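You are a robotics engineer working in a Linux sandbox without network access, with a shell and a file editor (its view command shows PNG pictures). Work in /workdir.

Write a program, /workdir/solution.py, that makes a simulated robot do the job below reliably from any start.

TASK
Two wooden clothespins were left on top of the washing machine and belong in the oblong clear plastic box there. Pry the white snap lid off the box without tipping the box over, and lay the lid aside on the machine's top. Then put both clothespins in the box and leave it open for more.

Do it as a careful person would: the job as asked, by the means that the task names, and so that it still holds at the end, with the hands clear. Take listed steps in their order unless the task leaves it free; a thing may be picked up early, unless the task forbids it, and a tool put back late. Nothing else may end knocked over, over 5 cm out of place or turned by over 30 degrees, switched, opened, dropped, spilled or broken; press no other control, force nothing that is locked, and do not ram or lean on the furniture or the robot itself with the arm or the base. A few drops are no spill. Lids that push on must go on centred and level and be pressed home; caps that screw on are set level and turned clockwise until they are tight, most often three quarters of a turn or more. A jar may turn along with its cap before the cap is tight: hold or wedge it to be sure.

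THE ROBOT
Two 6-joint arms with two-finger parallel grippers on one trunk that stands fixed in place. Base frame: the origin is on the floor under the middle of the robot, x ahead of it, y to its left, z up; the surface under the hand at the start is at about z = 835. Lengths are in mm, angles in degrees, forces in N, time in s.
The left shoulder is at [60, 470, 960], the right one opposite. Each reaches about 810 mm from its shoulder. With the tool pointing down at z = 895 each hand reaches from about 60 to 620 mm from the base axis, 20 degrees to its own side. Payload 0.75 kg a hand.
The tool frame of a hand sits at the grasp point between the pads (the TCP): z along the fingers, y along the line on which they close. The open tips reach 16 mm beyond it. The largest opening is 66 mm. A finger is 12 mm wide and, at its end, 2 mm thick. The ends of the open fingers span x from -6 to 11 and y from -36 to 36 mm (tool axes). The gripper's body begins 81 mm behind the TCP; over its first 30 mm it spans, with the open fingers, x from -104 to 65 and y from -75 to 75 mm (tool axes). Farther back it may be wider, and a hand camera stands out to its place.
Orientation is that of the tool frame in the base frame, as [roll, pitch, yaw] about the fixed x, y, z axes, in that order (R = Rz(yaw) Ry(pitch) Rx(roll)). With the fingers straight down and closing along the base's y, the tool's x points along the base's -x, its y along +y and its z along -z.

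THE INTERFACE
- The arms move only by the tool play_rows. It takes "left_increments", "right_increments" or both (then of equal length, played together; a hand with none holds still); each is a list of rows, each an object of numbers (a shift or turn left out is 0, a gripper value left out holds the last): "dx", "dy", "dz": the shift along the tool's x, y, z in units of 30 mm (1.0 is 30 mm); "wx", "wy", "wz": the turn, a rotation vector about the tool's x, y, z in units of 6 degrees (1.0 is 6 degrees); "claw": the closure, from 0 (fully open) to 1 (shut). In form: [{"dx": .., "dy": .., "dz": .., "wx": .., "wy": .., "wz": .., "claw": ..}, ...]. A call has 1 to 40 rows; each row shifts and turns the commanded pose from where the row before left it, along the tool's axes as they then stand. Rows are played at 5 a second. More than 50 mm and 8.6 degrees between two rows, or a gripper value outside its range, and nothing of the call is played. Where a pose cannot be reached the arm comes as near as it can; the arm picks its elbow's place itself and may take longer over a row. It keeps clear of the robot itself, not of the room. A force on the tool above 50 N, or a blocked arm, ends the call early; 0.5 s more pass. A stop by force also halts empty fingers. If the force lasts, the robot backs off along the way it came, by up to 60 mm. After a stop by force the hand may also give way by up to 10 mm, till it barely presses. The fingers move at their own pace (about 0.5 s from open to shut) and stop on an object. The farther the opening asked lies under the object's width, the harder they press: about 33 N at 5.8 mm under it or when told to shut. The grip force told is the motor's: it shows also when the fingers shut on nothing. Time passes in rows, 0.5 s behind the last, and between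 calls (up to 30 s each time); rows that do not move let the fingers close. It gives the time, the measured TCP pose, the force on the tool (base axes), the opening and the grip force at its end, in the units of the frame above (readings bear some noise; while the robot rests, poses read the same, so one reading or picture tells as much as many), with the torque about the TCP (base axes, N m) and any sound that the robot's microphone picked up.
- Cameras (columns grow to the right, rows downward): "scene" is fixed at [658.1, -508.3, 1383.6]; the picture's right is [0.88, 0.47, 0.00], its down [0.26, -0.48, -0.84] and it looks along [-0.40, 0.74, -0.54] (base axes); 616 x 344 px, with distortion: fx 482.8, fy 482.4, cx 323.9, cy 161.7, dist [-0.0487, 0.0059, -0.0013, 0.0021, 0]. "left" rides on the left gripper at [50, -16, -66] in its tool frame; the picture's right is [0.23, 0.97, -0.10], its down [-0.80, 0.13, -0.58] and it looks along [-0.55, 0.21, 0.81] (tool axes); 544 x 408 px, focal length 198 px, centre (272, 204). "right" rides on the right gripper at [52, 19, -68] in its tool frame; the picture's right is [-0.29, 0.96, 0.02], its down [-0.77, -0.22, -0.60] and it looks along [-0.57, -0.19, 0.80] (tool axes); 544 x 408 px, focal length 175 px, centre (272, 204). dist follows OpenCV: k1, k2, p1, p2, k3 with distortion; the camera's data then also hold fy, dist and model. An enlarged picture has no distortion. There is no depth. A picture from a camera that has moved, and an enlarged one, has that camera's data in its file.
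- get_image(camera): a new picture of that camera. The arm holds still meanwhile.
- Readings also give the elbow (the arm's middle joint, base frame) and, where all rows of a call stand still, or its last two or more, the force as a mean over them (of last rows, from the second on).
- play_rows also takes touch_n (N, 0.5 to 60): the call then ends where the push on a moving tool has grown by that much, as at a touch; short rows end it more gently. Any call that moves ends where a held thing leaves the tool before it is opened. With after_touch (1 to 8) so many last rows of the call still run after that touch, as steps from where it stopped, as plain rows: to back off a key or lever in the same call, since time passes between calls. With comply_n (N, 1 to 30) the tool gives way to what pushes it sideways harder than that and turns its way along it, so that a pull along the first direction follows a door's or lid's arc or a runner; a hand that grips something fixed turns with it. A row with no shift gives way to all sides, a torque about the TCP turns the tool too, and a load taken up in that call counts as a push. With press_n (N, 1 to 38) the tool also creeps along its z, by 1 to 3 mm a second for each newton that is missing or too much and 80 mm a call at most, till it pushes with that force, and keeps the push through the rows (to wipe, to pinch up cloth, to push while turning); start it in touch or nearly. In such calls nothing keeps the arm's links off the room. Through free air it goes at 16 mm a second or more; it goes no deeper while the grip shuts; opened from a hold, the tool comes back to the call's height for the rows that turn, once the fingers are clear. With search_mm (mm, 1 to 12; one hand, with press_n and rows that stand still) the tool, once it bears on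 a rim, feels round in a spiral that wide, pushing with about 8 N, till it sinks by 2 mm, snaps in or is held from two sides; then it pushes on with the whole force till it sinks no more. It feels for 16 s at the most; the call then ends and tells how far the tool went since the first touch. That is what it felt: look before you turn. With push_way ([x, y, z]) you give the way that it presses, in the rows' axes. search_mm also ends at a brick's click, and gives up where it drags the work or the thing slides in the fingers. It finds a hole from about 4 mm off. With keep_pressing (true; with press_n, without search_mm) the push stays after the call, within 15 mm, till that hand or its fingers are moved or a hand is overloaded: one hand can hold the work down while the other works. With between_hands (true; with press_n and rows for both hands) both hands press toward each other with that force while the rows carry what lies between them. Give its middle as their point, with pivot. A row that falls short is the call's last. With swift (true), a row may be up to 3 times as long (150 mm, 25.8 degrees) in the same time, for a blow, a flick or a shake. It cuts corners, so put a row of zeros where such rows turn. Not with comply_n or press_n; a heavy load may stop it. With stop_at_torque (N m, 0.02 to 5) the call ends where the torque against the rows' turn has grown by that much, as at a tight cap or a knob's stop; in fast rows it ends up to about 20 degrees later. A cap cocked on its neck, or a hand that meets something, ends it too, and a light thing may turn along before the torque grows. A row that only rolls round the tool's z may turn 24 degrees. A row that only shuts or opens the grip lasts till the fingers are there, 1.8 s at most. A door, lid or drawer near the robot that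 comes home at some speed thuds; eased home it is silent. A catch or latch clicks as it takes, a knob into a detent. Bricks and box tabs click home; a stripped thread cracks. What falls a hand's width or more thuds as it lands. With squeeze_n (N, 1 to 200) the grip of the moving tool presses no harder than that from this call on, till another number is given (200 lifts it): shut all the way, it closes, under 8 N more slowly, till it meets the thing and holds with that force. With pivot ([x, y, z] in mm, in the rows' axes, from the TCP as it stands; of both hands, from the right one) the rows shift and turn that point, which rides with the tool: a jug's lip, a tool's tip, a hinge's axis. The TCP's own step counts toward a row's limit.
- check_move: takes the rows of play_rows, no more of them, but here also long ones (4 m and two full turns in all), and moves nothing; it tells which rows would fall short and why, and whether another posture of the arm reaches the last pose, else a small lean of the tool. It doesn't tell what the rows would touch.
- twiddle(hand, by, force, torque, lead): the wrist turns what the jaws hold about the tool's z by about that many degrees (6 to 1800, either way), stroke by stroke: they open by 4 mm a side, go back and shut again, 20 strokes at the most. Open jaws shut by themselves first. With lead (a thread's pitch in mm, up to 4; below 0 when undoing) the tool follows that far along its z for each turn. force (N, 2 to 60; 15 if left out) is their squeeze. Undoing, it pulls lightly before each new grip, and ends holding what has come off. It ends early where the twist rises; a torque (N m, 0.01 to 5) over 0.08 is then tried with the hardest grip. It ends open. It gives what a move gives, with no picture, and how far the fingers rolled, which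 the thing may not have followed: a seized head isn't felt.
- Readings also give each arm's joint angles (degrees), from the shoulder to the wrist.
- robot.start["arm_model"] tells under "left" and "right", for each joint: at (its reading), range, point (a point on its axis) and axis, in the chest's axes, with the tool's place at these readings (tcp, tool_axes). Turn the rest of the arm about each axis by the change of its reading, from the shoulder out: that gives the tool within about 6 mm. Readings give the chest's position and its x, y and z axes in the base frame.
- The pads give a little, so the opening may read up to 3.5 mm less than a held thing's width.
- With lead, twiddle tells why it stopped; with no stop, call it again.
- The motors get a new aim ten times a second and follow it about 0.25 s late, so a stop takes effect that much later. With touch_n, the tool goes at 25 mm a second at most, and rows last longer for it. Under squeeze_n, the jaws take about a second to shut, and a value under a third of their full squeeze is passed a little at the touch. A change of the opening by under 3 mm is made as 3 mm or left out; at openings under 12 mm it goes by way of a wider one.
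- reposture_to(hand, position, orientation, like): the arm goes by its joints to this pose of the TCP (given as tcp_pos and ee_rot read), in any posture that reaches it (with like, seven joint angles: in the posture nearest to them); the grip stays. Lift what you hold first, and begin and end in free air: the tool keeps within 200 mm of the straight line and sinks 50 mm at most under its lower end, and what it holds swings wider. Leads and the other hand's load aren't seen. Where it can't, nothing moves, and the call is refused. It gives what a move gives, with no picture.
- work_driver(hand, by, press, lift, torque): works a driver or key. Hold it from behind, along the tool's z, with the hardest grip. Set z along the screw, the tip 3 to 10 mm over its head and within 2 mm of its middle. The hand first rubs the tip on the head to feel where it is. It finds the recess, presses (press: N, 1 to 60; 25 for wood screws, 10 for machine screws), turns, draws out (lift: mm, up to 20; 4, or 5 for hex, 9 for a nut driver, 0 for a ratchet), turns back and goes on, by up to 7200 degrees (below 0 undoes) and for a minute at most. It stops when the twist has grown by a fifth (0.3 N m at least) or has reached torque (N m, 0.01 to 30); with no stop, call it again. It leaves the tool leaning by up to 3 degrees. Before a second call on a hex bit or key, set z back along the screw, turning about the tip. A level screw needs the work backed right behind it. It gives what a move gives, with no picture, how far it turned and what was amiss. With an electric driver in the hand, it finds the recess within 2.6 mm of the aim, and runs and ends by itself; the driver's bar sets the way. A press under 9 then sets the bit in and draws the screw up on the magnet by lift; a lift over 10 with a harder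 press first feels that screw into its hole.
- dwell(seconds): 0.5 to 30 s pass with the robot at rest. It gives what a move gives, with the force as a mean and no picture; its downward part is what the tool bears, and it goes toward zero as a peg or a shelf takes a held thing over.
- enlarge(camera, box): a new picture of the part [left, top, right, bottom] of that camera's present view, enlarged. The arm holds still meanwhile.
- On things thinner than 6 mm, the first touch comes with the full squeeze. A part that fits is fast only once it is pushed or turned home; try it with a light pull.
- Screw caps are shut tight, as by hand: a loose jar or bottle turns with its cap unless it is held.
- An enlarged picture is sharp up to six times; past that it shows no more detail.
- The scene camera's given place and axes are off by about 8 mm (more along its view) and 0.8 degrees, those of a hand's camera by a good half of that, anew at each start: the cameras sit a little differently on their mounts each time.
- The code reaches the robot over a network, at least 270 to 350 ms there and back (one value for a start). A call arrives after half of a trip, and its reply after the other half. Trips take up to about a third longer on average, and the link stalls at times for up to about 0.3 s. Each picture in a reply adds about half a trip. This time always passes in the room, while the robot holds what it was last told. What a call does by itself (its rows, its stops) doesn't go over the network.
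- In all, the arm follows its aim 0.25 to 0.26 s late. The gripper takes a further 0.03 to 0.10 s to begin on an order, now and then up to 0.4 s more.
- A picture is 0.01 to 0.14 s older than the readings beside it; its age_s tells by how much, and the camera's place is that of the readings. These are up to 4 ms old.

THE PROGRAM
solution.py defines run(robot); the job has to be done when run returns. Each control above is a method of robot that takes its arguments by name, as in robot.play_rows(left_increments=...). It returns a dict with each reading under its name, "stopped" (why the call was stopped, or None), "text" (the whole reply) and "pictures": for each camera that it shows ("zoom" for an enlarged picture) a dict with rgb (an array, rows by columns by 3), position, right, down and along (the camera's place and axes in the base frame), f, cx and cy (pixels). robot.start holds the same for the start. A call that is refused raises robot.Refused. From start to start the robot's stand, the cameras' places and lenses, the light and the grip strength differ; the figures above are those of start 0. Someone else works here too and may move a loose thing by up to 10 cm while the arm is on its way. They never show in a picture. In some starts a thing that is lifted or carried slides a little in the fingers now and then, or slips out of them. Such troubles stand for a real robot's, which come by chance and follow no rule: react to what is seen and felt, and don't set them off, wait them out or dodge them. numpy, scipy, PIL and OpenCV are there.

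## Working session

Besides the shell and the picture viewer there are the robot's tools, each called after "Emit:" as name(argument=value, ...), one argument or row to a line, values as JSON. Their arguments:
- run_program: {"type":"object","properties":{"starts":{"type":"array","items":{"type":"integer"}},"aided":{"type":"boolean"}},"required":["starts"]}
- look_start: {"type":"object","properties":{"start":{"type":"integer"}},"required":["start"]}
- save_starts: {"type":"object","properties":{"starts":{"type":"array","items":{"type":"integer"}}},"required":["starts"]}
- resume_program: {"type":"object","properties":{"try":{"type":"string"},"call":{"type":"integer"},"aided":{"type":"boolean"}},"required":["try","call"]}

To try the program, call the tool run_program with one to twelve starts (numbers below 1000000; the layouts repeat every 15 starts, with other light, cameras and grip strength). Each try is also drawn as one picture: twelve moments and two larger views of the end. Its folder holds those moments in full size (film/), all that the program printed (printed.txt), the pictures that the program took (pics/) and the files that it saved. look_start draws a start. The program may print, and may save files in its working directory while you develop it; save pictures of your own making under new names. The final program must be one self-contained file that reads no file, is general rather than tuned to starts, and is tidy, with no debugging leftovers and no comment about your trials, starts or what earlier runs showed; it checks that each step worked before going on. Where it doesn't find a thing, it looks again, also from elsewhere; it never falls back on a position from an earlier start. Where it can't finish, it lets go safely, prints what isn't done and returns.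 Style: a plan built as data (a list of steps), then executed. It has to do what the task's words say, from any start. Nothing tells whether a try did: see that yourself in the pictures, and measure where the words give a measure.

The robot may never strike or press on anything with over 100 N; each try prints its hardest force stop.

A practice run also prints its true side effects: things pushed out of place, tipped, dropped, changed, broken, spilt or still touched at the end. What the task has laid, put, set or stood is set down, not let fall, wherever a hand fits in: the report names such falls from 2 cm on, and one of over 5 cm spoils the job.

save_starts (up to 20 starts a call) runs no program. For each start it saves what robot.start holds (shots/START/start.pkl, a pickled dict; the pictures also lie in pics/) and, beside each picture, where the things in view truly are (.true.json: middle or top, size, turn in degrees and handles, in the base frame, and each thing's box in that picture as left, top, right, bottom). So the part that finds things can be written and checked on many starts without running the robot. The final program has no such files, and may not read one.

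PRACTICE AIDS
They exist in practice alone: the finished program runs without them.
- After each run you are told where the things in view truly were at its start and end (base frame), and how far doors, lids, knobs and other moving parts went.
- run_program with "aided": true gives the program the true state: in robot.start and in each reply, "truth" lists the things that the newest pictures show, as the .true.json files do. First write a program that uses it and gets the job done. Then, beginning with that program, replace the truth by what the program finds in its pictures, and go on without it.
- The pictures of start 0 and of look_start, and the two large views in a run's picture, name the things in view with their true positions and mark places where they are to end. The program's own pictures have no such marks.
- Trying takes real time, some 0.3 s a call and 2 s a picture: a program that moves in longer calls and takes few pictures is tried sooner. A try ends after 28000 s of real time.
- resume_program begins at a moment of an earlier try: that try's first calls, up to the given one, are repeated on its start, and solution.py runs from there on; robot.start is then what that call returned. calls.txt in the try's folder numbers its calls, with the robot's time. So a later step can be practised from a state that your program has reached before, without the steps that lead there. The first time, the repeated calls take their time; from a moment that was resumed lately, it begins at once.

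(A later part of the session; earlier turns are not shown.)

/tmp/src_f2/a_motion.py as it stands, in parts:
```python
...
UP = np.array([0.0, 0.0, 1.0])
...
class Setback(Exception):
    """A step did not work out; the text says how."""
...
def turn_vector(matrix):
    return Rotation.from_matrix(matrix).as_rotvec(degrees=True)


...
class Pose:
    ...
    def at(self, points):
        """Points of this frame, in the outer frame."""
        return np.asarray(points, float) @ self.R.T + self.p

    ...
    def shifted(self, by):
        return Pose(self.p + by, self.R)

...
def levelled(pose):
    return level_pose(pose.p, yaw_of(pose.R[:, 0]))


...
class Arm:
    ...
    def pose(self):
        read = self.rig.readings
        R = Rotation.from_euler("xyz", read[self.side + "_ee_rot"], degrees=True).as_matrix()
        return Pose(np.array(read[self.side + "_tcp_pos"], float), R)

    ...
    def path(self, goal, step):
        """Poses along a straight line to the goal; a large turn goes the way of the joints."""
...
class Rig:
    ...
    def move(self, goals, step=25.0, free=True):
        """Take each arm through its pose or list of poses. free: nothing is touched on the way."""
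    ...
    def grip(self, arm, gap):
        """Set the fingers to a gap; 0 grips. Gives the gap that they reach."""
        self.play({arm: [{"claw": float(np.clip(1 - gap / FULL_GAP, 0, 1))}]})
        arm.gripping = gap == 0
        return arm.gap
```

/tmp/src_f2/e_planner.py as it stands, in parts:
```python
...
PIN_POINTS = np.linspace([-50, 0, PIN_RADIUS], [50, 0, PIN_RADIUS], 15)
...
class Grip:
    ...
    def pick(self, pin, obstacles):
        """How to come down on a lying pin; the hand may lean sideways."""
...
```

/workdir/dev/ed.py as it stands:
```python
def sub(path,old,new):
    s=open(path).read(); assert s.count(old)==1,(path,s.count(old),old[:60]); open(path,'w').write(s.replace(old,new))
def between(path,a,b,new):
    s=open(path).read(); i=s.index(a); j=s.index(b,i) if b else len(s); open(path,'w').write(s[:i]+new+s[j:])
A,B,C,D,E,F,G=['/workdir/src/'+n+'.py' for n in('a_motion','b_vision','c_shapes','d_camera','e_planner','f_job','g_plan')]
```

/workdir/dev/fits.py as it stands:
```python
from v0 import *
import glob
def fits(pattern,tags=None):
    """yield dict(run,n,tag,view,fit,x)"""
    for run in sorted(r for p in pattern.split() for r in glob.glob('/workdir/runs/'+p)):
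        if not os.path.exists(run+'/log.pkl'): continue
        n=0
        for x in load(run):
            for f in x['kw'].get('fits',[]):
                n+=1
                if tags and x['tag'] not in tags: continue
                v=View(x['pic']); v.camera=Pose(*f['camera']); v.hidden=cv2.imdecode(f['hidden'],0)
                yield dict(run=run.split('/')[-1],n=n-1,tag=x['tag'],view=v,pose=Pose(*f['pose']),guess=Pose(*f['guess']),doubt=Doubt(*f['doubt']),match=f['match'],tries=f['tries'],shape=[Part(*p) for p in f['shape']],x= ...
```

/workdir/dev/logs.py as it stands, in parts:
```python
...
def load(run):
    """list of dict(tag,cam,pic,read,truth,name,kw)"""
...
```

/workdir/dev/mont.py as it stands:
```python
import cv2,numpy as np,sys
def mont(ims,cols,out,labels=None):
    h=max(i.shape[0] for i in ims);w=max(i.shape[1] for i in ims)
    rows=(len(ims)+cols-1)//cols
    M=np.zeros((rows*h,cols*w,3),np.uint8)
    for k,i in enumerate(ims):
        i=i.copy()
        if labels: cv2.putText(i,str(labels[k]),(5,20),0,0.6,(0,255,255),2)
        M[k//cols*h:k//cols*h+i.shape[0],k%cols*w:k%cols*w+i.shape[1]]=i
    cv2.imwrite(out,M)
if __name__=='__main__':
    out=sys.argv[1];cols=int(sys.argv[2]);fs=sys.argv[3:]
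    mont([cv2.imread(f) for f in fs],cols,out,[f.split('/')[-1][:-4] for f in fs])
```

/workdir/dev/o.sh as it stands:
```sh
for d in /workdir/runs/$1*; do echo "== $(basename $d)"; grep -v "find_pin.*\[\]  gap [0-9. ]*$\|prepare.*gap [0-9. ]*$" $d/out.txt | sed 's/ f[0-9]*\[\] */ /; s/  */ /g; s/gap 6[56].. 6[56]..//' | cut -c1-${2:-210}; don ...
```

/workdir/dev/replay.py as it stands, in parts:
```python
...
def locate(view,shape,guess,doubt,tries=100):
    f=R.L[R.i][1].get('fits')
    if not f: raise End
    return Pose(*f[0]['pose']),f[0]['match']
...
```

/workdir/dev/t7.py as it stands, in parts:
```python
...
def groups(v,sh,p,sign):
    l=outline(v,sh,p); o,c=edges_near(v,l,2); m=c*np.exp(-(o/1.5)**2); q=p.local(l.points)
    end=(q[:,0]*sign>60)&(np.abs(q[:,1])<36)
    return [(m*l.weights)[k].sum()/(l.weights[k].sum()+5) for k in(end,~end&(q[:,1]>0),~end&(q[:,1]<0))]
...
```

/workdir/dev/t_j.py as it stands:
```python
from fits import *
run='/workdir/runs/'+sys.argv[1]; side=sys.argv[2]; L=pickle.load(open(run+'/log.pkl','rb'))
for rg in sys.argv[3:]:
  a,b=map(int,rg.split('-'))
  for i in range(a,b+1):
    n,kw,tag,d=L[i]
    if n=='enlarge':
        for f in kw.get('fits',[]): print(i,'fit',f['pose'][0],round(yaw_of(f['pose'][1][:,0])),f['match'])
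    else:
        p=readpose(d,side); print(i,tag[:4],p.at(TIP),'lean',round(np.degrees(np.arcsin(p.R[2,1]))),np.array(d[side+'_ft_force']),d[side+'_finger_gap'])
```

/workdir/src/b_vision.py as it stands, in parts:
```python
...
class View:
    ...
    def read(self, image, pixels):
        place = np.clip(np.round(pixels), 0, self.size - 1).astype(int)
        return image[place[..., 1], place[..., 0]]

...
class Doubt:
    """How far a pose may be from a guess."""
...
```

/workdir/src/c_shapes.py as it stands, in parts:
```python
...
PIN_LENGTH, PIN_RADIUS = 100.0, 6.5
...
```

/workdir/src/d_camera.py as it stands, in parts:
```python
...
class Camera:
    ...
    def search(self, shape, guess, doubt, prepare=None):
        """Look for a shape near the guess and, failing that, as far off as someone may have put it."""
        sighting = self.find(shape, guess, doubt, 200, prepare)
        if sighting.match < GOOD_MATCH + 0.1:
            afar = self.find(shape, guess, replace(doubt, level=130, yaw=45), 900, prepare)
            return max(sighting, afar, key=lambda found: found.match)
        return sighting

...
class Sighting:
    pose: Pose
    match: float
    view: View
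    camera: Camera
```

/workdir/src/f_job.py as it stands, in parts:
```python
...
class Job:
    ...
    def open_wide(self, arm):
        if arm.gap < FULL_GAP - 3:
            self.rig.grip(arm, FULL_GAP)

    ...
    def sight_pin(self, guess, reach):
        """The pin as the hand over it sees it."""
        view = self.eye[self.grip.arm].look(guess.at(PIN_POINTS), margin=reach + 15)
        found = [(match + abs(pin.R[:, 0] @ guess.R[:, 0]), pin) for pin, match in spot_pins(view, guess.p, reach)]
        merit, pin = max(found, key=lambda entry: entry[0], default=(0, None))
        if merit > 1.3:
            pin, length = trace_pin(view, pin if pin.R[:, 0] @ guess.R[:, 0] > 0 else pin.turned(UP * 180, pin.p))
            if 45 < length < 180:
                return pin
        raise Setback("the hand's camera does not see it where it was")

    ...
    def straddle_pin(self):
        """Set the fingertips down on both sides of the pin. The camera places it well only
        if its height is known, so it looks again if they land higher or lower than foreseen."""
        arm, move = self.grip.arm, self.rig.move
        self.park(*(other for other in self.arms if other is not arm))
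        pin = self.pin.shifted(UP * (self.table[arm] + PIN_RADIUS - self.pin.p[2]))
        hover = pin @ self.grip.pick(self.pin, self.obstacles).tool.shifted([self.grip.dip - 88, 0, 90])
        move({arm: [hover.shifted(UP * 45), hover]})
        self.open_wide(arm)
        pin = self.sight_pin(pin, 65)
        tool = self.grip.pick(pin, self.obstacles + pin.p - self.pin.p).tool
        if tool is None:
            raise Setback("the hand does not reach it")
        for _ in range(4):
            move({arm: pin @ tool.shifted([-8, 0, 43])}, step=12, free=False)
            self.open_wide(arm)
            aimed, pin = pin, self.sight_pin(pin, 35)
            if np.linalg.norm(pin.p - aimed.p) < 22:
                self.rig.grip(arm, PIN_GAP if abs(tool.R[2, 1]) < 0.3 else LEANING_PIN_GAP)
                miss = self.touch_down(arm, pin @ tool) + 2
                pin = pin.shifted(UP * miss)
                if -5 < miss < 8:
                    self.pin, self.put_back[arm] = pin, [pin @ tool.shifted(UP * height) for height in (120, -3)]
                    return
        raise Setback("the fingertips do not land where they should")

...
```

Emit:
run_program(
  starts=[302,312,5082,5003,999999,5015,5076,18],
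  aided=true,
)

```text
start 302: the program ran to its end; ended at 272 s after 139 calls; force stops 0; side effects: none; picture: runs/040_start302/film.png
truly, at the start (base frame, mm): food box middle [434.0, -131.0, 887.0], turned 85.0 degrees; wooden clothespin middle [488.0, 38.0, 864.0], turned 85.0 degrees; wooden clothespin middle [573.0, 15.0, 864.0], turned -179.0 degrees; lid middle [434.0, -131.0, 915.0], turned 85.0 degrees; washing machine soap drawer middle [418.0, 77.0, 777.0], slid to 0.0 (shut 0.0, open 200.0); washing machine program dial middle [312.0, -96.0, 784.0], turned to -0.0 degrees (shut 0.0, open 315.0); washing machine power button middle [308.0, -251.0, 768.0], slid to -0.0 (shut 0.0, open 2.0); washing machine start button middle [300.0, -356.0, 768.0], slid to -0.0 (shut 0.0, open 2.0)
truly, at the end (base frame, mm): food box middle [423.0, -135.0, 887.0], turned 90.0 degrees; wooden clothespin middle [422.0, -131.0, 868.0], turned 85.0 degrees; food box top [423.0, -135.0, 861.0], turned 90.0 degrees; wooden clothespin middle [447.0, -133.0, 868.0], turned -86.0 degrees; washing machine power button middle [308.0, -251.0, 768.0], slid to -0.0 (shut 0.0, open 2.0); washing machine start button middle [300.0, -356.0, 768.0], slid to -0.0 (shut 0.0, open 2.0); washing machine program dial middle [312.0, -96.0, 784.0], turned to -0.0 degrees (shut 0.0, open 315.0); lid middle [552.0, -224.0, 875.0], turned 86.0 degrees; washing machine soap drawer middle [418.0, 77.0, 777.0], slid to 0.0 (shut 0.0, open 200.0); tumble dryer program dial middle [343.0, 534.0, 784.0], turned to -0.0 degrees (shut 0.0, open 315.0)
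truly, parts that move: washing machine soap drawer slides from 0 (shut) to 200 (open) mm: 0 at the start, 0 to 0 on the way, 0 at the end; washing machine program dial turns from 0 (shut) to 315 (open) degrees: -0 at the start, -0 to -0 on the way, -0 at the end; washing machine power button slides from 0 (shut) to 2 (open) mm: -0 at the start, -0 to -0 on the way, -0 at the end; washing machine start button slides from 0 (shut) to 2 (open) mm: -0 at the start, -0 to -0 on the way, -0 at the end; tumble dryer start button slides from 0 (shut) to 2 (open) mm: -0 at the start, -0 to -0 on the way, -0 at the end; tumble dryer program dial turns from 0 (shut) to 315 (open) degrees: -0 at the start, -0 to -0 on the way, -0 at the end; washing machine door turns from 0 (shut) to 130 (open) degrees: 0 at the start, 0 to 0 on the way, 0 at the end
Could not pick the clothespin up: a move ended early (stopped in row 6 (right hand): the held thing left the tool; the commanded pose is now the measured one).
Done: the lid lies aside and both clothespins are in the open box.

start 312: the program ran to its end; ended at 234 s after 116 calls; force stops 0; side effects: none; picture: runs/040_start312/film.png
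truly, at the start (base frame, mm): food box middle [480.0, -64.0, 880.0], turned 93.0 degrees; wooden clothespin middle [510.0, 111.0, 858.0], turned 93.0 degrees; wooden clothespin middle [605.0, 119.0, 858.0], turned -166.0 degrees; lid middle [480.0, -64.0, 908.0], turned 93.0 degrees; washing machine program dial middle [355.0, -46.0, 778.0], turned to -0.0 degrees (shut 0.0, open 315.0); washing machine soap drawer middle [436.0, 140.0, 771.0], slid to 0.0 (shut 0.0, open 200.0); tumble dryer start button middle [321.0, 323.0, 762.0], slid to -0.0 (shut 0.0, open 2.0); washing machine start button middle [378.0, -305.0, 762.0], slid to -0.0 (shut 0.0, open 2.0)
truly, at the end (base frame, mm): food box middle [484.0, -70.0, 880.0], turned 90.0 degrees; wooden clothespin middle [496.0, -86.0, 862.0], turned 89.0 degrees; food box top [484.0, -70.0, 855.0], turned 90.0 degrees; wooden clothespin middle [498.0, -79.0, 874.0], turned 96.0 degrees; washing machine power button middle [372.0, -200.0, 762.0], slid to -0.0 (shut 0.0, open 2.0); washing machine start button middle [378.0, -305.0, 762.0], slid to -0.0 (shut 0.0, open 2.0); washing machine program dial middle [355.0, -46.0, 778.0], turned to -0.0 degrees (shut 0.0, open 315.0); washing machine soap drawer middle [436.0, 140.0, 771.0], slid to 0.0 (shut 0.0, open 200.0); lid middle [610.0, -136.0, 869.0], turned 92.0 degrees
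truly, parts that move: washing machine program dial turns from 0 (shut) to 315 (open) degrees: -0 at the start, -0 to -0 on the way, -0 at the end; washing machine soap drawer slides from 0 (shut) to 200 (open) mm: 0 at the start, 0 to 0 on the way, 0 at the end; tumble dryer start button slides from 0 (shut) to 2 (open) mm: -0 at the start, -0 to -0 on the way, -0 at the end; washing machine start button slides from 0 (shut) to 2 (open) mm: -0 at the start, -0 to -0 on the way, -0 at the end; washing machine power button slides from 0 (shut) to 2 (open) mm: -0 at the start, -0 to -0 on the way, -0 at the end
Done: the lid lies aside and both clothespins are in the open box.

start 5082: the program ran to its end; ended at 387 s after 189 calls; force stops 0; side effects: none; picture: runs/040_start5082/film.png
truly, at the start (base frame, mm): food box middle [480.0, -64.0, 880.0], turned 93.0 degrees; wooden clothespin middle [510.0, 111.0, 858.0], turned 93.0 degrees; wooden clothespin middle [605.0, 120.0, 858.0], turned -166.0 degrees; lid middle [480.0, -64.0, 908.0], turned 93.0 degrees; washing machine program dial middle [355.0, -46.0, 778.0], turned to -0.0 degrees (shut 0.0, open 315.0); washing machine power button middle [372.0, -200.0, 762.0], slid to -0.0 (shut 0.0, open 2.0); washing machine soap drawer middle [435.0, 140.0, 771.0], slid to 0.0 (shut 0.0, open 200.0); tumble dryer start button middle [321.0, 323.0, 762.0], slid to -0.0 (shut 0.0, open 2.0); washing machine start button middle [378.0, -305.0, 762.0], slid to -0.0 (shut 0.0, open 2.0)
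truly, at the end (base frame, mm): food box middle [492.0, -54.0, 880.0], turned 103.0 degrees; wooden clothespin middle [517.0, -55.0, 862.0], turned 101.0 degrees; food box top [492.0, -54.0, 855.0], turned 103.0 degrees; wooden clothespin middle [499.0, -58.0, 862.0], turned 104.0 degrees; washing machine power button middle [372.0, -200.0, 762.0], slid to -0.0 (shut 0.0, open 2.0); washing machine start button middle [378.0, -305.0, 762.0], slid to -0.0 (shut 0.0, open 2.0); washing machine program dial middle [355.0, -46.0, 778.0], turned to -0.0 degrees (shut 0.0, open 315.0); washing machine soap drawer middle [435.0, 140.0, 771.0], slid to 0.0 (shut 0.0, open 200.0)
truly, parts that move: washing machine program dial turns from 0 (shut) to 315 (open) degrees: -0 at the start, -0 to -0 on the way, -0 at the end; washing machine power button slides from 0 (shut) to 2 (open) mm: -0 at the start, -0 to -0 on the way, -0 at the end; washing machine soap drawer slides from 0 (shut) to 200 (open) mm: 0 at the start, 0 to 0 on the way, 0 at the end; tumble dryer start button slides from 0 (shut) to 2 (open) mm: -0 at the start, -0 to -0 on the way, -0 at the end; washing machine start button slides from 0 (shut) to 2 (open) mm: -0 at the start, -0 to -0 on the way, -0 at the end; tumble dryer program dial turns from 0 (shut) to 315 (open) degrees: -0 at the start, -0 to -0 on the way, -0 at the end
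Could not set the fingers down around the clothespin: the fingertips do not land where they should.
Could not set the fingers down around the clothespin: the hand's camera does not see it where it was.
Done: the lid lies aside and both clothespins are in the open box.

start 5003: the program ran to its end; ended at 210 s after 102 calls; force stops 0; side effects: none; picture: runs/040_start5003/film.png
truly, at the start (base frame, mm): food box middle [406.0, 41.0, 883.0], turned 97.0 degrees; wooden clothespin middle [425.0, 217.0, 861.0], turned 97.0 degrees; wooden clothespin middle [519.0, 212.0, 861.0], turned 167.0 degrees; lid middle [406.0, 41.0, 910.0], turned 97.0 degrees; washing machine soap drawer middle [349.0, 241.0, 774.0], slid to 0.0 (shut 0.0, open 200.0); washing machine program dial middle [279.0, 51.0, 781.0], turned to -0.0 degrees (shut 0.0, open 315.0); laundry starch box middle [666.0, 242.0, 1394.0], turned -84.0 degrees; laundry starch box middle [655.0, 354.0, 1394.0], turned -85.0 degrees
truly, at the end (base frame, mm): food box middle [403.0, 42.0, 883.0], turned 96.0 degrees; wooden clothespin middle [413.0, 41.0, 865.0], turned 112.0 degrees; food box top [403.0, 42.0, 858.0], turned 96.0 degrees; wooden clothespin middle [408.0, 44.0, 877.0], turned 101.0 degrees; washing machine soap drawer middle [349.0, 241.0, 774.0], slid to 0.0 (shut 0.0, open 200.0); washing machine start button middle [318.0, -206.0, 765.0], slid to -0.0 (shut 0.0, open 2.0); washing machine power button middle [306.0, -102.0, 765.0], slid to -0.0 (shut 0.0, open 2.0); washing machine program dial middle [279.0, 51.0, 781.0], turned to -0.0 degrees (shut 0.0, open 315.0); lid middle [540.0, -19.0, 872.0], turned 97.0 degrees
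truly, parts that move: washing machine soap drawer slides from 0 (shut) to 200 (open) mm: 0 at the start, 0 to 0 on the way, 0 at the end; washing machine program dial turns from 0 (shut) to 315 (open) degrees: -0 at the start, -0 to -0 on the way, -0 at the end; washing machine power button slides from 0 (shut) to 2 (open) mm: -0 at the start, -0 to -0 on the way, -0 at the end; washing machine start button slides from 0 (shut) to 2 (open) mm: -0 at the start, -0 to -0 on the way, -0 at the end; tumble dryer start button slides from 0 (shut) to 2 (open) mm: -0 at the start, -0 to -0 on the way, -0 at the end; tumble dryer power button slides from 0 (shut) to 2 (open) mm: -0 at the start, -0 to -0 on the way, -0 at the end
Done: the lid lies aside and both clothespins are in the open box.

start 999999: the program ran to its end; ended at 262 s after 125 calls; force stops 0; side effects: none; picture: runs/040_start999999/film.png
truly, at the start (base frame, mm): food box middle [439.0, -58.0, 887.0], turned 91.0 degrees; wooden clothespin middle [475.0, 115.0, 864.0], turned 91.0 degrees; wooden clothespin middle [569.0, 109.0, 864.0], turned -166.0 degrees; lid middle [439.0, -58.0, 916.0], turned 91.0 degrees; washing machine program dial middle [314.0, -36.0, 784.0], turned to -0.0 degrees (shut 0.0, open 315.0); washing machine soap drawer middle [401.0, 146.0, 777.0], slid to 0.0 (shut 0.0, open 200.0); washing machine power button middle [326.0, -191.0, 768.0], slid to -0.0 (shut 0.0, open 2.0); washing machine start button middle [329.0, -296.0, 768.0], slid to -0.0 (shut 0.0, open 2.0); tumble dryer start button middle [293.0, 333.0, 768.0], slid to -0.0 (shut 0.0, open 2.0)
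truly, at the end (base frame, mm): food box middle [435.0, -67.0, 887.0], turned 91.0 degrees; wooden clothespin middle [448.0, -57.0, 868.0], turned 92.0 degrees; food box top [435.0, -67.0, 862.0], turned 91.0 degrees; wooden clothespin middle [422.0, -82.0, 868.0], turned 92.0 degrees; washing machine power button middle [326.0, -191.0, 768.0], slid to -0.0 (shut 0.0, open 2.0); washing machine start button middle [329.0, -296.0, 768.0], slid to -0.0 (shut 0.0, open 2.0); washing machine soap drawer middle [401.0, 146.0, 777.0], slid to 0.0 (shut 0.0, open 200.0); washing machine program dial middle [314.0, -36.0, 784.0], turned to -0.0 degrees (shut 0.0, open 315.0); lid middle [564.0, -138.0, 876.0], turned 89.0 degrees
truly, parts that move: washing machine program dial turns from 0 (shut) to 315 (open) degrees: -0 at the start, -0 to -0 on the way, -0 at the end; washing machine soap drawer slides from 0 (shut) to 200 (open) mm: 0 at the start, 0 to 0 on the way, 0 at the end; washing machine power button slides from 0 (shut) to 2 (open) mm: -0 at the start, -0 to -0 on the way, -0 at the end; washing machine start button slides from 0 (shut) to 2 (open) mm: -0 at the start, -0 to -0 on the way, -0 at the end; tumble dryer start button slides from 0 (shut) to 2 (open) mm: -0 at the start, -0 to -0 on the way, -0 at the end; washing machine drum turns from 0 (shut) to 120 (open) degrees: -0 at the start, -0 to -0 on the way, -0 at the end
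Could not bring the hands to the box's ends: the left hand's camera does not see it where it was.
Done: the lid lies aside and both clothespins are in the open box.

start 5015: the program ran to its end; ended at 267 s after 132 calls; force stops 0; side effects: none; picture: runs/040_start5015/film.png
truly, at the start (base frame, mm): food box middle [466.0, -48.0, 873.0], turned 91.0 degrees; wooden clothespin middle [502.0, 125.0, 851.0], turned 91.0 degrees; wooden clothespin middle [598.0, 136.0, 851.0], turned -159.0 degrees; lid middle [466.0, -48.0, 900.0], turned 91.0 degrees; washing machine program dial middle [341.0, -25.0, 771.0], turned to -0.0 degrees (shut 0.0, open 315.0); washing machine power button middle [352.0, -180.0, 755.0], slid to -0.0 (shut 0.0, open 2.0); washing machine soap drawer middle [429.0, 157.0, 764.0], slid to 0.0 (shut 0.0, open 200.0); washing machine start button middle [354.0, -285.0, 755.0], slid to -0.0 (shut 0.0, open 2.0)
truly, at the end (base frame, mm): food box middle [468.0, -60.0, 873.0], turned 94.0 degrees; wooden clothespin middle [472.0, -71.0, 855.0], turned 95.0 degrees; wooden clothespin middle [472.0, -76.0, 868.0], turned 94.0 degrees; washing machine start button middle [354.0, -285.0, 755.0], slid to -0.0 (shut 0.0, open 2.0); washing machine power button middle [352.0, -180.0, 755.0], slid to -0.0 (shut 0.0, open 2.0); washing machine soap drawer middle [429.0, 157.0, 764.0], slid to 0.0 (shut 0.0, open 200.0); washing machine program dial middle [341.0, -25.0, 771.0], turned to -0.0 degrees (shut 0.0, open 315.0)
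truly, parts that move: washing machine program dial turns from 0 (shut) to 315 (open) degrees: -0 at the start, -0 to -0 on the way, -0 at the end; washing machine power button slides from 0 (shut) to 2 (open) mm: -0 at the start, -0 to -0 on the way, -0 at the end; washing machine soap drawer slides from 0 (shut) to 200 (open) mm: 0 at the start, 0 to 0 on the way, 0 at the end; washing machine start button slides from 0 (shut) to 2 (open) mm: -0 at the start, -0 to -0 on the way, -0 at the end; tumble dryer start button slides from 0 (shut) to 2 (open) mm: -0 at the start, -0 to -0 on the way, -0 at the end
Done: the lid lies aside and both clothespins are in the open box.

start 5076: the program ran to its end; ended at 237 s after 112 calls; force stops 0; side effects: none; picture: runs/040_start5076/film.png
truly, at the start (base frame, mm): food box middle [438.0, -86.0, 871.0], turned 92.0 degrees; wooden clothespin middle [472.0, 88.0, 849.0], turned 92.0 degrees; wooden clothespin middle [564.0, 85.0, 849.0], turned 178.0 degrees; lid middle [438.0, -86.0, 898.0], turned 92.0 degrees; washing machine program dial middle [313.0, -65.0, 769.0], turned to -0.0 degrees (shut 0.0, open 315.0); washing machine power button middle [327.0, -220.0, 753.0], slid to -0.0 (shut 0.0, open 2.0); washing machine soap drawer middle [398.0, 118.0, 762.0], slid to 0.0 (shut 0.0, open 200.0)
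truly, at the end (base frame, mm): food box middle [440.0, -90.0, 871.0], turned 90.0 degrees; wooden clothespin middle [453.0, -106.0, 853.0], turned 89.0 degrees; food box top [440.0, -90.0, 846.0], turned 90.0 degrees; wooden clothespin middle [422.0, -101.0, 852.0], turned 94.0 degrees; washing machine power button middle [327.0, -220.0, 753.0], slid to -0.0 (shut 0.0, open 2.0); washing machine program dial middle [313.0, -65.0, 769.0], turned to -0.0 degrees (shut 0.0, open 315.0); washing machine soap drawer middle [398.0, 118.0, 762.0], slid to 0.0 (shut 0.0, open 200.0); lid middle [565.0, -157.0, 859.0], turned 92.0 degrees; tumble dryer program dial middle [272.0, 564.0, 769.0], turned to -0.0 degrees (shut 0.0, open 315.0)
truly, parts that move: washing machine program dial turns from 0 (shut) to 315 (open) degrees: -0 at the start, -0 to -0 on the way, -0 at the end; washing machine power button slides from 0 (shut) to 2 (open) mm: -0 at the start, -0 to -0 on the way, -0 at the end; washing machine soap drawer slides from 0 (shut) to 200 (open) mm: 0 at the start, 0 to 0 on the way, 0 at the end; tumble dryer start button slides from 0 (shut) to 2 (open) mm: -0 at the start, -0 to -0 on the way, -0 at the end; washing machine start button slides from 0 (shut) to 2 (open) mm: -0 at the start, -0 to -0 on the way, -0 at the end; tumble dryer program dial turns from 0 (shut) to 315 (open) degrees: -0 at the start, -0 to -0 on the way, -0 at the end
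Could not set the fingers down around the clothespin: the hand's camera does not see it where it was.
Done: the lid lies aside and both clothespins are in the open box.

start 18: the program ran to its end; ended at 260 s after 123 calls; force stops 0; side effects: none; picture: runs/040_start18/film.png
truly, at the start (base frame, mm): food box middle [430.0, -175.0, 885.0], turned 84.0 degrees; wooden clothespin middle [487.0, -8.0, 862.0], turned 84.0 degrees; wooden clothespin middle [584.0, -25.0, 862.0], turned 179.0 degrees; lid middle [430.0, -175.0, 914.0], turned 84.0 degrees; washing machine soap drawer middle [418.0, 32.0, 775.0], slid to 0.0 (shut 0.0, open 200.0); washing machine program dial middle [309.0, -138.0, 782.0], turned to -0.0 degrees (shut 0.0, open 315.0); tumble dryer start button middle [334.0, 231.0, 766.0], slid to -0.0 (shut 0.0, open 2.0); washing machine power button middle [301.0, -293.0, 766.0], slid to -0.0 (shut 0.0, open 2.0); washing machine start button middle [290.0, -398.0, 766.0], slid to -0.0 (shut 0.0, open 2.0)
truly, at the end (base frame, mm): food box middle [434.0, -164.0, 885.0], turned 84.0 degrees; wooden clothespin middle [434.0, -160.0, 866.0], turned 81.0 degrees; food box top [434.0, -164.0, 859.0], turned 84.0 degrees; wooden clothespin middle [431.0, -171.0, 880.0], turned -103.0 degrees; washing machine power button middle [301.0, -293.0, 766.0], slid to -0.0 (shut 0.0, open 2.0); washing machine program dial middle [309.0, -138.0, 782.0], turned to -0.0 degrees (shut 0.0, open 315.0); washing machine start button middle [290.0, -398.0, 766.0], slid to -0.0 (shut 0.0, open 2.0); lid middle [544.0, -269.0, 874.0], turned 85.0 degrees; tumble dryer program dial middle [352.0, 491.0, 782.0], turned to -0.0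 degrees (shut 0.0, open 315.0); washing machine soap drawer middle [418.0, 32.0, 775.0], slid to 0.0 (shut 0.0, open 200.0)
truly, parts that move: washing machine soap drawer slides from 0 (shut) to 200 (open) mm: 0 at the start, 0 to 0 on the way, 0 at the end; washing machine program dial turns from 0 (shut) to 315 (open) degrees: -0 at the start, -0 to -0 on the way, -0 at the end; tumble dryer start button slides from 0 (shut) to 2 (open) mm: -0 at the start, -0 to -0 on the way, -0 at the end; washing machine power button slides from 0 (shut) to 2 (open) mm: -0 at the start, -0 to -0 on the way, -0 at the end; washing machine start button slides from 0 (shut) to 2 (open) mm: -0 at the start, -0 to -0 on the way, -0 at the end; tumble dryer program dial turns from 0 (shut) to 315 (open) degrees: -0 at the start, -0 to -0 on the way, -0 at the end
Could not pick the clothespin up: the fingers do not hold the clothespin.
Done: the lid lies aside and both clothespins are in the open box.
```

```bash
cd /workdir; sh dev/o.sh 040_start999999 150 | head -8; sh dev/o.sh 040_start5082 200 | grep -v -E "prepare_hands|choose_spot|retake|find_pin"; sh dev/o.sh 040_start18 200 | grep -E "choose_grip|straddle|pick_pin|check_lid"; sh dev/o.sh 040_start302 200 | grep -E "choose_grip|straddle|pick_pin";  sh dev/o.sh 040_start5076 200 | grep -E '!!'
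```

```text
== 040_start999999
#3-3 t0 find_box f2[0.51]  
#4-4 t0 choose_spot [ -80. -122. 0.]  
#5-7 t15 close_in f3[0.77]  box[439,-58,887]y91t0 lid[439,-58,916]y91t0 !! the left hand's camera does not see it where it was
#10-10 t34 find_box f4[0.67]  
#11-11 t34 choose_spot [ -80. -122. 0.]  
#12-17 t52 close_in f5[0.75, 0.51, 0.76, 0.6]  
#18-19 t60 hold_box [1.036, 1.003, 1.036] gap 66.1 48.1 box[438,-57,887]y89t0 lid[438,-57,916]y89t0 
== 040_start5082
#3-3 t0 find_box f2[0.52]  
#5-10 t22 close_in f3[0.72, 0.5, 0.78, 0.67]  
#11-12 t30 hold_box [0.973, 0.999, 0.999] gap 66.0 46.8 box[481,-63,880]y93t0 lid[481,-63,908]y93t0 
#13-40 t85 pry f7[0.76, 0.74, 0.76, 0.78] gap 66.0 46.8 ['pop'] box[483,-65,880]y93t0 lid[483,-69,927]y93t14 
#41-42 t89 lift_lid f11[0.61, 0.77] box_s=1.0 slope=12.0 gap 66.0 46.8 box[481,-64,880]y92t0 lid[483,-82,963]y92t18 
#43-46 t101 lay_lid_aside  box[481,-64,880]y92t0 lid[612,-95,869]y91t0 
#47-55 t120 check_lid_aside f13[0.44, 0.4, 0.2, 0.31, 0.51, 0.72, 0.75]  
#56-63 t140 find_open_box f20[0.35, 0.45, 0.26, 0.3, 0.74, 0.76]  
#66-65 t145 choose_grip left 48 30 0 19  
#66-88 t185 straddle_pin f26[94, 101, 88] touch=7.0 touch=-2.0 gap 38.4 65.8 
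#89-92 t191 pick_pin overh=20.0 gap 12.4 65.8 box[481,-64,880]y92t0 pin[504,110,975]y90t4 pin[605,120,858]y-166t0 
#93-96 t200 carry_pin f29[0.63, 0.58] gap 12.4 65.8 
#97-102 t216 stow_pin  box[489,-60,880]y105t0 pin[514,-59,862]y103t90 pin[605,120,858]y-166t0 
#103-103 t216 check_pin_in_box wood_=0.68  
#104-111 t234 find_open_box f31[0.32, 0.44, 0.29, 0.26, 0.61, 0.73]  
#114-113 t240 choose_grip left 48 30 0 15  
#114-127 t263 straddle_pin f37[151, 148, 152, 148, 152] touch=30.0 gap 40.4 65.8 box[489,-60,880]y105t0 pin[514,-59,862]y103t90 pin[605,121,858]y-167t0 !! the fingertips do not land where they should
#130-137 t281 find_open_box f42[0.32, 0.44, 0.26, 0.26, 0.53, 0.6, 0.72]  
#140-139 t289 choose_grip left 44 30 2 15  
#140-145 t301 straddle_pin f49[151, 148]  box[489,-60,880]y105t0 pin[514,-59,862]y103t90 pin[605,121,858]y-167t0 !! the hand's camera does not see it where it was
#147-149 t310 find_open_box f51[0.59, 0.72]  
#152-151 t314 choose_grip left 48 30 0 16  
#152-173 t347 straddle_pin f53[147, 151, 123, 150] touch=30.0 touch=-1.7 gap 40.8 65.8 
#174-177 t353 pick_pin overh=30.0 gap 12.4 65.8 box[489,-60,880]y105t0 pin[514,-59,862]y103t90 pin[604,117,963]y-168t2 
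#178-181 t365 carry_pin f57[0.63, 0.6] gap 12.4 65.8 
#182-187 t381 stow_pin  box[492,-54,880]y103t0 pin[517,-55,862]y101t90 pin[499,-58,862]y104t0 
#188-188 t381 check_pin_in_box wood_=2.02  
#189-189 t387 park  
#33-35 t84 check_lid_aside f11[0.81, 0.76]  
#39-38 t84 choose_grip right 88 30 3 7  
#39-54 t118 straddle_pin f15[106, 109, 109] touch=1.81 gap 66.0 40.7 
#55-55 t119 pick_pin gap 66.0 0.0 box[430,-175,885]y84t0 pin[492,69,862]y84t0 pin[584,-25,862]y179t0 !! the fingers do not hold the clothespin
#62-61 t128 choose_grip right 64 30 1 8 gap 66.0 5.3 
#62-75 t156 straddle_pin f20[105, 106] touch=-1.07 gap 66.0 40.6 
#76-79 t162 pick_pin overh=20.0 gap 66.0 12.4 box[430,-175,885]y84t0 pin[474,49,971]y86t2 pin[584,-25,862]y179t0 
#95-94 t195 choose_grip right 64 16 1 9  
#95-106 t219 straddle_pin f26[110, 113] touch=3.0 gap 66.0 40.7 
#107-110 t225 pick_pin overh=40.0 gap 66.0 12.7 box[431,-173,885]y83t0 pin[433,-169,866]y83t0 pin[559,-49,969]y179t6 
#34-33 t69 choose_grip right 80 16 10 6  
#34-56 t117 straddle_pin f16[107, 112, 98] touch=10.0 touch=-1.8 gap 65.9 30.0 
#57-60 t124 pick_pin overh=35.0 gap 65.9 14.4 box[434,-131,887]y85t0 pin[472,20,974]y87t1 pin[543,-51,864]y-174t0 
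#76-75 t154 choose_grip right 88 30 7 7  
#76-98 t192 straddle_pin f23[102, 107, 95] touch=7.0 touch=-2.1 gap 65.9 40.2 
#99-102 t198 pick_pin overh=21.0 gap 65.9 0.0 box[438,-128,887]y84t0 pin[437,-133,868]y81t0 pin[527,-88,864]y159t90 !! a move ended early (stopped in row 6 (right hand): the held thing left the tool; 
#110-109 t205 choose_grip right 88 16 19 7 gap 65.9 5.5 
#110-123 t234 straddle_pin f29[89, 103] touch=6.0 gap 65.9 40.6 
#124-127 t240 pick_pin overh=42.0 gap 65.9 12.1 box[422,-135,887]y91t0 pin[421,-142,868]y88t0 pin[507,-99,981]y159t100 
#77-80 t170 straddle_pin f22[106]  box[438,-87,871]y90t0 pin[443,-94,853]y88t0 pin[610,172,849]y180t0 !! the hand's camera does not see it where it was
```

```bash
cd /workdir/dev; python t_j.py 040_start5082 left 114-127 140-145 ; python - <<'E'
from fits import *
L=pickle.load(open('/workdir/runs/040_start5082/log.pkl','rb')); cv2.imwrite('/tmp/last.png',cv2.imdecode(L[145][3]['pictures']['zoom']['rgb'],1)[:,:,::-1])
E
cd ../runs/040_start5082; python ../../dev/mont.py /tmp/m.png 3 fit37.jpg fit38.jpg fit39.jpg fit40.jpg fit56.jpg /tmp/last.png
```

```text
114 stra [518.6 111.  924.4] lean 0 [ 1.5 -3.1  5. ] 66.0
115 fit [653.9 100.6 839. ] 8 151
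116 stra [614.1  91.1 877.1] lean 0 [-23.6  22.7  -1.7] 66.0
117 fit [620.2 127.7 839. ] 15 148
118 stra [582.7 117.3 866.9] lean 1 [ 21.3 -19.4  -5.3] 66.0
119 fit [646.4 109.7 839. ] 10 152
120 stra [606.3  98.5 876.5] lean 0 [-21.1  18.2   1.6] 66.0
121 fit [625.6 122.8 839. ] 13 148
122 stra [587.7 112.6 866.6] lean 1 [ 20.8 -19.4  -5.2] 66.0
123 fit [643.7 112.7 839. ] 10 152
124 stra [587.5 113.7 866.5] lean 1 [ 21.7 -20.4  -4.8] 40.0
125 stra [609.4  98.3 865. ] lean -1 [-24.2  18.    5.9] 40.5
126 stra [610.3  97.8 865.3] lean -1 [-8.8  2.5 13.8] 40.4
127 stra [610.3  97.8 865.3] lean -1 [-9.   2.6 13.4] 40.4
140 stra [514.  112.1 926.4] lean 0 [ 0.9 -3.6  5.5] 66.0
141 fit [659.7  99.2 839. ] 7 151
142 stra [619.5  93.8 875.6] lean 0 [-21.2  20.9  -0.4] 66.0
143 fit [619.6 127.8 839. ] 19 148
144 stra [583.  114.9 866.8] lean 1 [ 20.8 -21.   -3.9] 65.9
```

View /tmp/m.png

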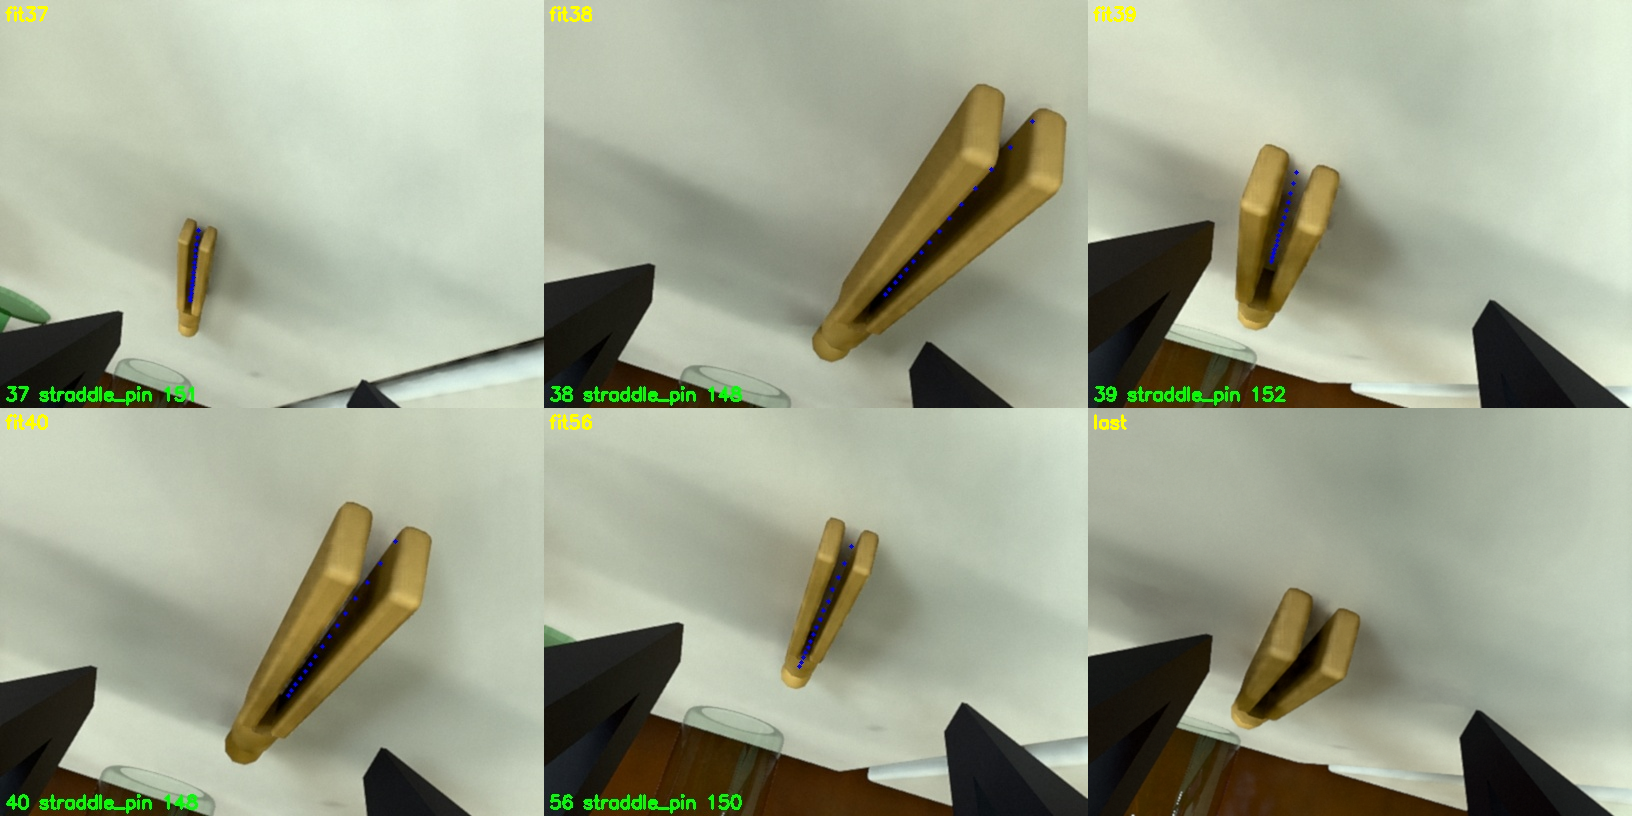

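```bash
cd /workdir/dev; cat > t_m.py <<'E'
from fits import *
import re
rows=[]
for run in sorted(glob.glob('/workdir/runs/02[6-9]*')+glob.glob('/workdir/runs/0[34]*')):
    if not os.path.exists(run+'/out.txt'): continue
    L=pickle.load(open(run+'/log.pkl','rb'))
    for line in open(run+'/out.txt'):
        if 'choose_grip' in line: grip=line.split()[4:7]
        if 'straddle_pin' not in line or 'touch=' not in line: continue
        a,b=map(int,re.match(r'#(\d+)-(\d+)',line).groups()); F=[f for l in L[a:b+1] for f in l[1].get('fits',[])]
        t=float(re.findall(r'touch=(\S+)',line)[0])+2
        S=[];E=[]
        for f in F[:2]:
            e=Pose(*f['pose']).at([-50,0,0]); r=f['camera'][0]-e; S.append(r[:2]/r[2]); E.append(e[:2])
        ds=S[1]-S[0]; dp=E[1]-E[0]
        rows.append((t,np.linalg.norm(ds),-ds@dp,np.linalg.norm(dp),F[0]['match'],F[1]['match'],float(grip[1]),int(run.split('start')[1])))
a=np.array(rows); print(len(a),a[:,0].std(),a[:,0].mean())
for reg in(.01,.03,.06,.1,.2):
    dz=a[:,2]/(a[:,1]**2+reg); e=a[:,0]-dz; print(reg,np.round(np.percentile(e,[0,5,25,50,75,95,100])))
print(np.round(np.percentile(a[:,0],[0,5,25,50,75,95,100])))
dz=a[:,2]/(a[:,1]**2+.06)
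for r,d in zip(a,dz):
    if abs(r[0])>11 or abs(d)>9: print(int(r[-1]),int(r[-2]),f't{r[0]:.0f} dz{d:.0f} ds{r[1]:.2f} dp{r[3]:.0f}',r[4:6],end='; ')
E
python t_m.py
```

```text
116 8.561532238287803 4.882500000000001
0.01 [-144.  -58.   -8.   -0.    7.   19.   25.]
0.03 [-135.  -57.   -5.    1.    7.   15.   24.]
0.06 [-124.  -56.   -4.    2.    7.   14.   22.]
0.1 [-111.  -54.   -2.    2.    7.   12.   22.]
0.2 [-88. -50.  -2.   3.   7.  11.  24.]
[-11.  -8.   0.   4.   9.  25.  32.]
101 44 t6 dz-15 ds0.42 dp9 [ 89. 127.]; 107 80 t23 dz1 ds0.10 dp3 [107. 111.]; 107 52 t17 dz1 ds0.03 dp4 [131. 138.]; 113 80 t4 dz128 ds0.55 dp85 [100.  84.]; 117 48 t8 dz13 ds0.31 dp7 [96. 99.]; 117 48 t7 dz11 ds0.31 dp6 [95. 99.]; 117 48 t32 dz41 ds0.35 dp21 [148. 147.]; 122 80 t12 dz89 ds0.88 dp84 [107. 111.]; 117 48 t8 dz13 ds0.30 dp7 [ 97. 101.]; 117 52 t30 dz38 ds0.35 dp20 [149. 147.]; 127 57 t1 dz57 ds1.11 dp66 [102. 102.]; 125 52 t9 dz69 ds0.96 dp71 [117.  52.]; 16 52 t3 dz60 ds1.14 dp72 [109. 123.]; 5 52 t7 dz34 ds0.43 dp20 [110.  97.]; 310 64 t13 dz5 ds0.15 dp3 [97. 96.]; 310 57 t9 dz11 ds0.38 dp6 [94. 95.]; 312 48 t32 dz11 ds0.53 dp7 [148. 149.]; 18 88 t4 dz97 ds0.73 dp78 [106. 109.]; 302 80 t12 dz3 ds0.12 dp4 [107. 112.]; 302 88 t9 dz14 ds0.14 dp8 [102. 107.]; 302 88 t8 dz33 ds0.25 dp18 [ 89. 103.]; 312 48 t8 dz13 ds0.28 dp6 [ 96. 100.]; 312 52 t31 dz32 ds0.56 dp22 [148. 147.]; 5003 80 t3 dz84 ds0.95 dp85 [101. 109.]; 5015 48 t12 dz9 ds0.34 dp5 [121. 139.]; 5082 48 t32 dz33 ds1.10 dp39 [151. 148.]; 5082 48 t32 dz15 ds0.96 dp16 [147. 151.]; 
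```

```bash
cd /workdir/dev; python - <<'E'
from ed import *
sub(D,'''    view: View
    camera: Camera
''','''    view: View
    camera: Camera

    def crossed_with(self, other, point):
        """The pose, raised along the line of sight to one of its points toward where that crosses
        the other sighting's line. If the two lie far apart, the thing has been moved in between."""
        points = np.array([sighting.pose.at(point) for sighting in (self, other)])
        lines = np.array([self.view.camera.p, other.view.camera.p]) - points
        lines /= lines[:, 2:]
        apart, closing = points[0] - points[1], lines[1] - lines[0]
        rise = apart @ closing / (closing @ closing + 0.15) if np.linalg.norm(apart) < 50 else 0.0
        return self.pose.shifted(lines[0] * np.clip(rise, 0, 30))
''')
sub(F,'''        view = self.eye[self.grip.arm].look(guess.at(PIN_POINTS), margin=reach + 15)
''','''        camera = self.eye[self.grip.arm]
        view = camera.look(guess.at(PIN_POINTS), margin=reach + 15)
''')
sub(F,'''            if 45 < length < 180:
                return pin
''','''            if 45 < length < 180:
                return Sighting(pin, merit / 2, view, camera)
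''')
between(F,'        pin = self.sight_pin(pin, 65)','            if np.linalg.norm(pin.p - aimed.p) < 22:','''        from_above = self.sight_pin(pin, 65)
        pin = from_above.pose
        tool = self.grip.pick(pin, self.obstacles + pin.p - self.pin.p).tool
        if tool is None:
            raise Setback("the hand does not reach it")
        for look in range(5):
            move({arm: pin @ tool.shifted([-8, 0, 43])}, step=12, free=False)
            self.open_wide(arm)
            aimed, close = pin, self.sight_pin(pin, 35)
            pin = close.pose if look else close.crossed_with(from_above, PIN_POINTS[0] - UP * PIN_RADIUS)
''')
sub(F,'PIN_POINTS[0] - UP * PIN_RADIUS','[-PIN_LENGTH / 2, 0, 0]')
E
cat > t_n.py <<'E'
from fits import *
import re
for run in sorted(glob.glob('/workdir/runs/033*')+glob.glob('/workdir/runs/04*')):
    lines=open(run+'/out.txt').read().splitlines(); F={f['n']:f for f in fits(run.split('/')[-1],['carry_pin'])}
    for l in lines:
        if 'choose_grip' in l: grip=' '.join(l.split()[4:6])
        if 'pick_pin' in l: b0=np.array(re.search(r'box\[(.*?),(.*?),.*?y(-?\d+)',l).groups(),float)
        if 'carry_pin' in l: m=re.search(r'f(\d+)\[(.*?)\]',l); n=int(m[1])+len(m[2].split(','))-1
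        if 'stow_pin' in l:
            b1=np.array(re.search(r'box\[(.*?),(.*?),.*?y(-?\d+)',l).groups(),float); f=F[n]; f0=F[int(m[1])]
            p,mm=locate(f['view'],f['shape'],f['pose'],Doubt(25,30,4,6),300)
            print(run[14:],grip,'moved',b1-b0,'prior z',round(f0['guess'].p[2]),'fit',f['pose'].p,round(f['match'],2),'free',p.p-f['pose'].p,round(mm,2),'tilt',turn_vector(f['pose'].R@levelled(f['pose']).R.T)[:2])
E
python t_n.py
```

```text
033_start304 left 64 moved [ 0. -1.  1.] prior z 842 fit [402.5 -47.5 837. ] 0.64 free [ 0. -0. -0.] 0.64 tilt [0.2 1.4]
033_start304 left 72 moved [0. 0. 0.] prior z 840 fit [403.6 -47.5 839.2] 0.63 free [ 0.  -0.1  0.2] 0.63 tilt [0.3 1.4]
033_start310 left 48 moved [-1. -2.  1.] prior z 852 fit [ 449.6 -107.8  849.3] 0.64 free [0.3 1.2 3.6] 0.64 tilt [-2.7  1.2]
033_start310 left 64 moved [-1.  3.  4.] prior z 851 fit [ 445.6 -107.7  847. ] 0.59 free [ 0. -0. -0.] 0.58 tilt [-3.2  1.9]
033_start312 left 48 moved [ 3. -7. -1.] prior z 833 fit [482.9 -63.8 843.2] 0.59 free [-0.  0.  0.] 0.59 tilt [ 3. -5.]
033_start312 left 48 moved [6. 1. 6.] prior z 845 fit [484.4 -70.3 840.4] 0.54 free [ 0.1 -0.   0.1] 0.54 tilt [ 4.1 -4.7]
033_start313 left 52 moved [0. 0. 0.] prior z 842 fit [460.2 -54.6 839.4] 0.65 free [ 0. -0. -0.] 0.65 tilt [ 2.2 -1.5]
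033_start313 left 52 moved [ 1. -4.  1.] prior z 845 fit [459.4 -56.  838.1] 0.62 free [ 0. -0.  0.] 0.62 tilt [ 2.9 -1.8]
040_start18 right 64 moved [ 1.  2. -1.] prior z 849 fit [ 430.1 -179.4  850.1] 0.69 free [ 1.9 -0.2 -0.9] 0.66 tilt [-0.6  0.6]
040_start18 right 64 moved [3. 9. 1.] prior z 852 fit [ 430.4 -176.9  849.6] 0.7 free [-0.  0.  0.] 0.7 tilt [-0.9  0.5]
040_start302 right 80 moved [ 4.  3. -1.] prior z 852 fit [ 434.9 -134.4  838.4] 0.37 free [ 0.1  1.9 -0.8] 0.38 tilt [-1.9  4.2]
040_start302 right 88 moved [ 1.  0. -1.] prior z 850 fit [ 426.6 -140.4  837.1] 0.38 free [ 16.1  -0.3 -23.9] 0.38 tilt [-6.1  0.5]
040_start312 left 48 moved [ 1. -8.  0.] prior z 833 fit [486.8 -62.9 844.3] 0.57 free [0.  0.  0.1] 0.57 tilt [ 2.7 -4.6]
040_start312 left 52 moved [3. 1. 0.] prior z 844 fit [484.7 -70.6 840.6] 0.55 free [0. 0. 0.] 0.55 tilt [ 4.  -5.2]
040_start5003 left 80 moved [1. 0. 0.] prior z 847 fit [408.   47.8 849.9] 0.61 free [ 0.4  0.1 -0.1] 0.61 tilt [ 2.8 -3.8]
040_start5003 left 80 moved [0. 0. 0.] prior z 848 fit [407.2  46.4 849.4] 0.57 free [1.9 1.  1. ] 0.58 tilt [ 1.2 -2.1]
040_start5015 left 52 moved [ 1. -3.  0.] prior z 839 fit [467.2 -61.  846.4] 0.62 free [-0.  0.  0.] 0.61 tilt [-2.7 -2.1]
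040_start5015 left 48 moved [  2. -11.   3.] prior z 839 fit [468.1 -64.6 846.5] 0.64 free [-0.1  0.2 -0.2] 0.64 tilt [-2.8 -2. ]
040_start5076 left 52 moved [0. 0. 0.] prior z 840 fit [438.3 -93.3 839.9] 0.65 free [-0.  0.  0.] 0.65 tilt [-1.7 -0.5]
040_start5076 left 52 moved [ 2. -3.  0.] prior z 838 fit [438.  -93.6 840.5] 0.58 free [-0.  0.  0.] 0.58 tilt [-1.8 -0.5]
040_start5082 left 48 moved [ 8.  4. 13.] prior z 833 fit [487.5 -64.9 839.8] 0.58 free [ 0. -0.  0.] 0.58 tilt [ 4.3 -5.8]
040_start5082 left 48 moved [ 3.  6. -2.] prior z 845 fit [493.7 -60.5 841.4] 0.6 free [-0.1  0.   0. ] 0.58 tilt [ 4.2 -5.3]
040_start999999 left 64 moved [ -3. -11.   2.] prior z 860 fit [434.6 -51.6 848.8] 0.51 free [ 0.2 -0.5  0.9] 0.53 tilt [1.6 1.5]
040_start999999 left 57 moved [0. 0. 0.] prior z 859 fit [432.3 -61.8 848.8] 0.51 free [ 0.  0. -0.] 0.51 tilt [1.6 1.2]
```

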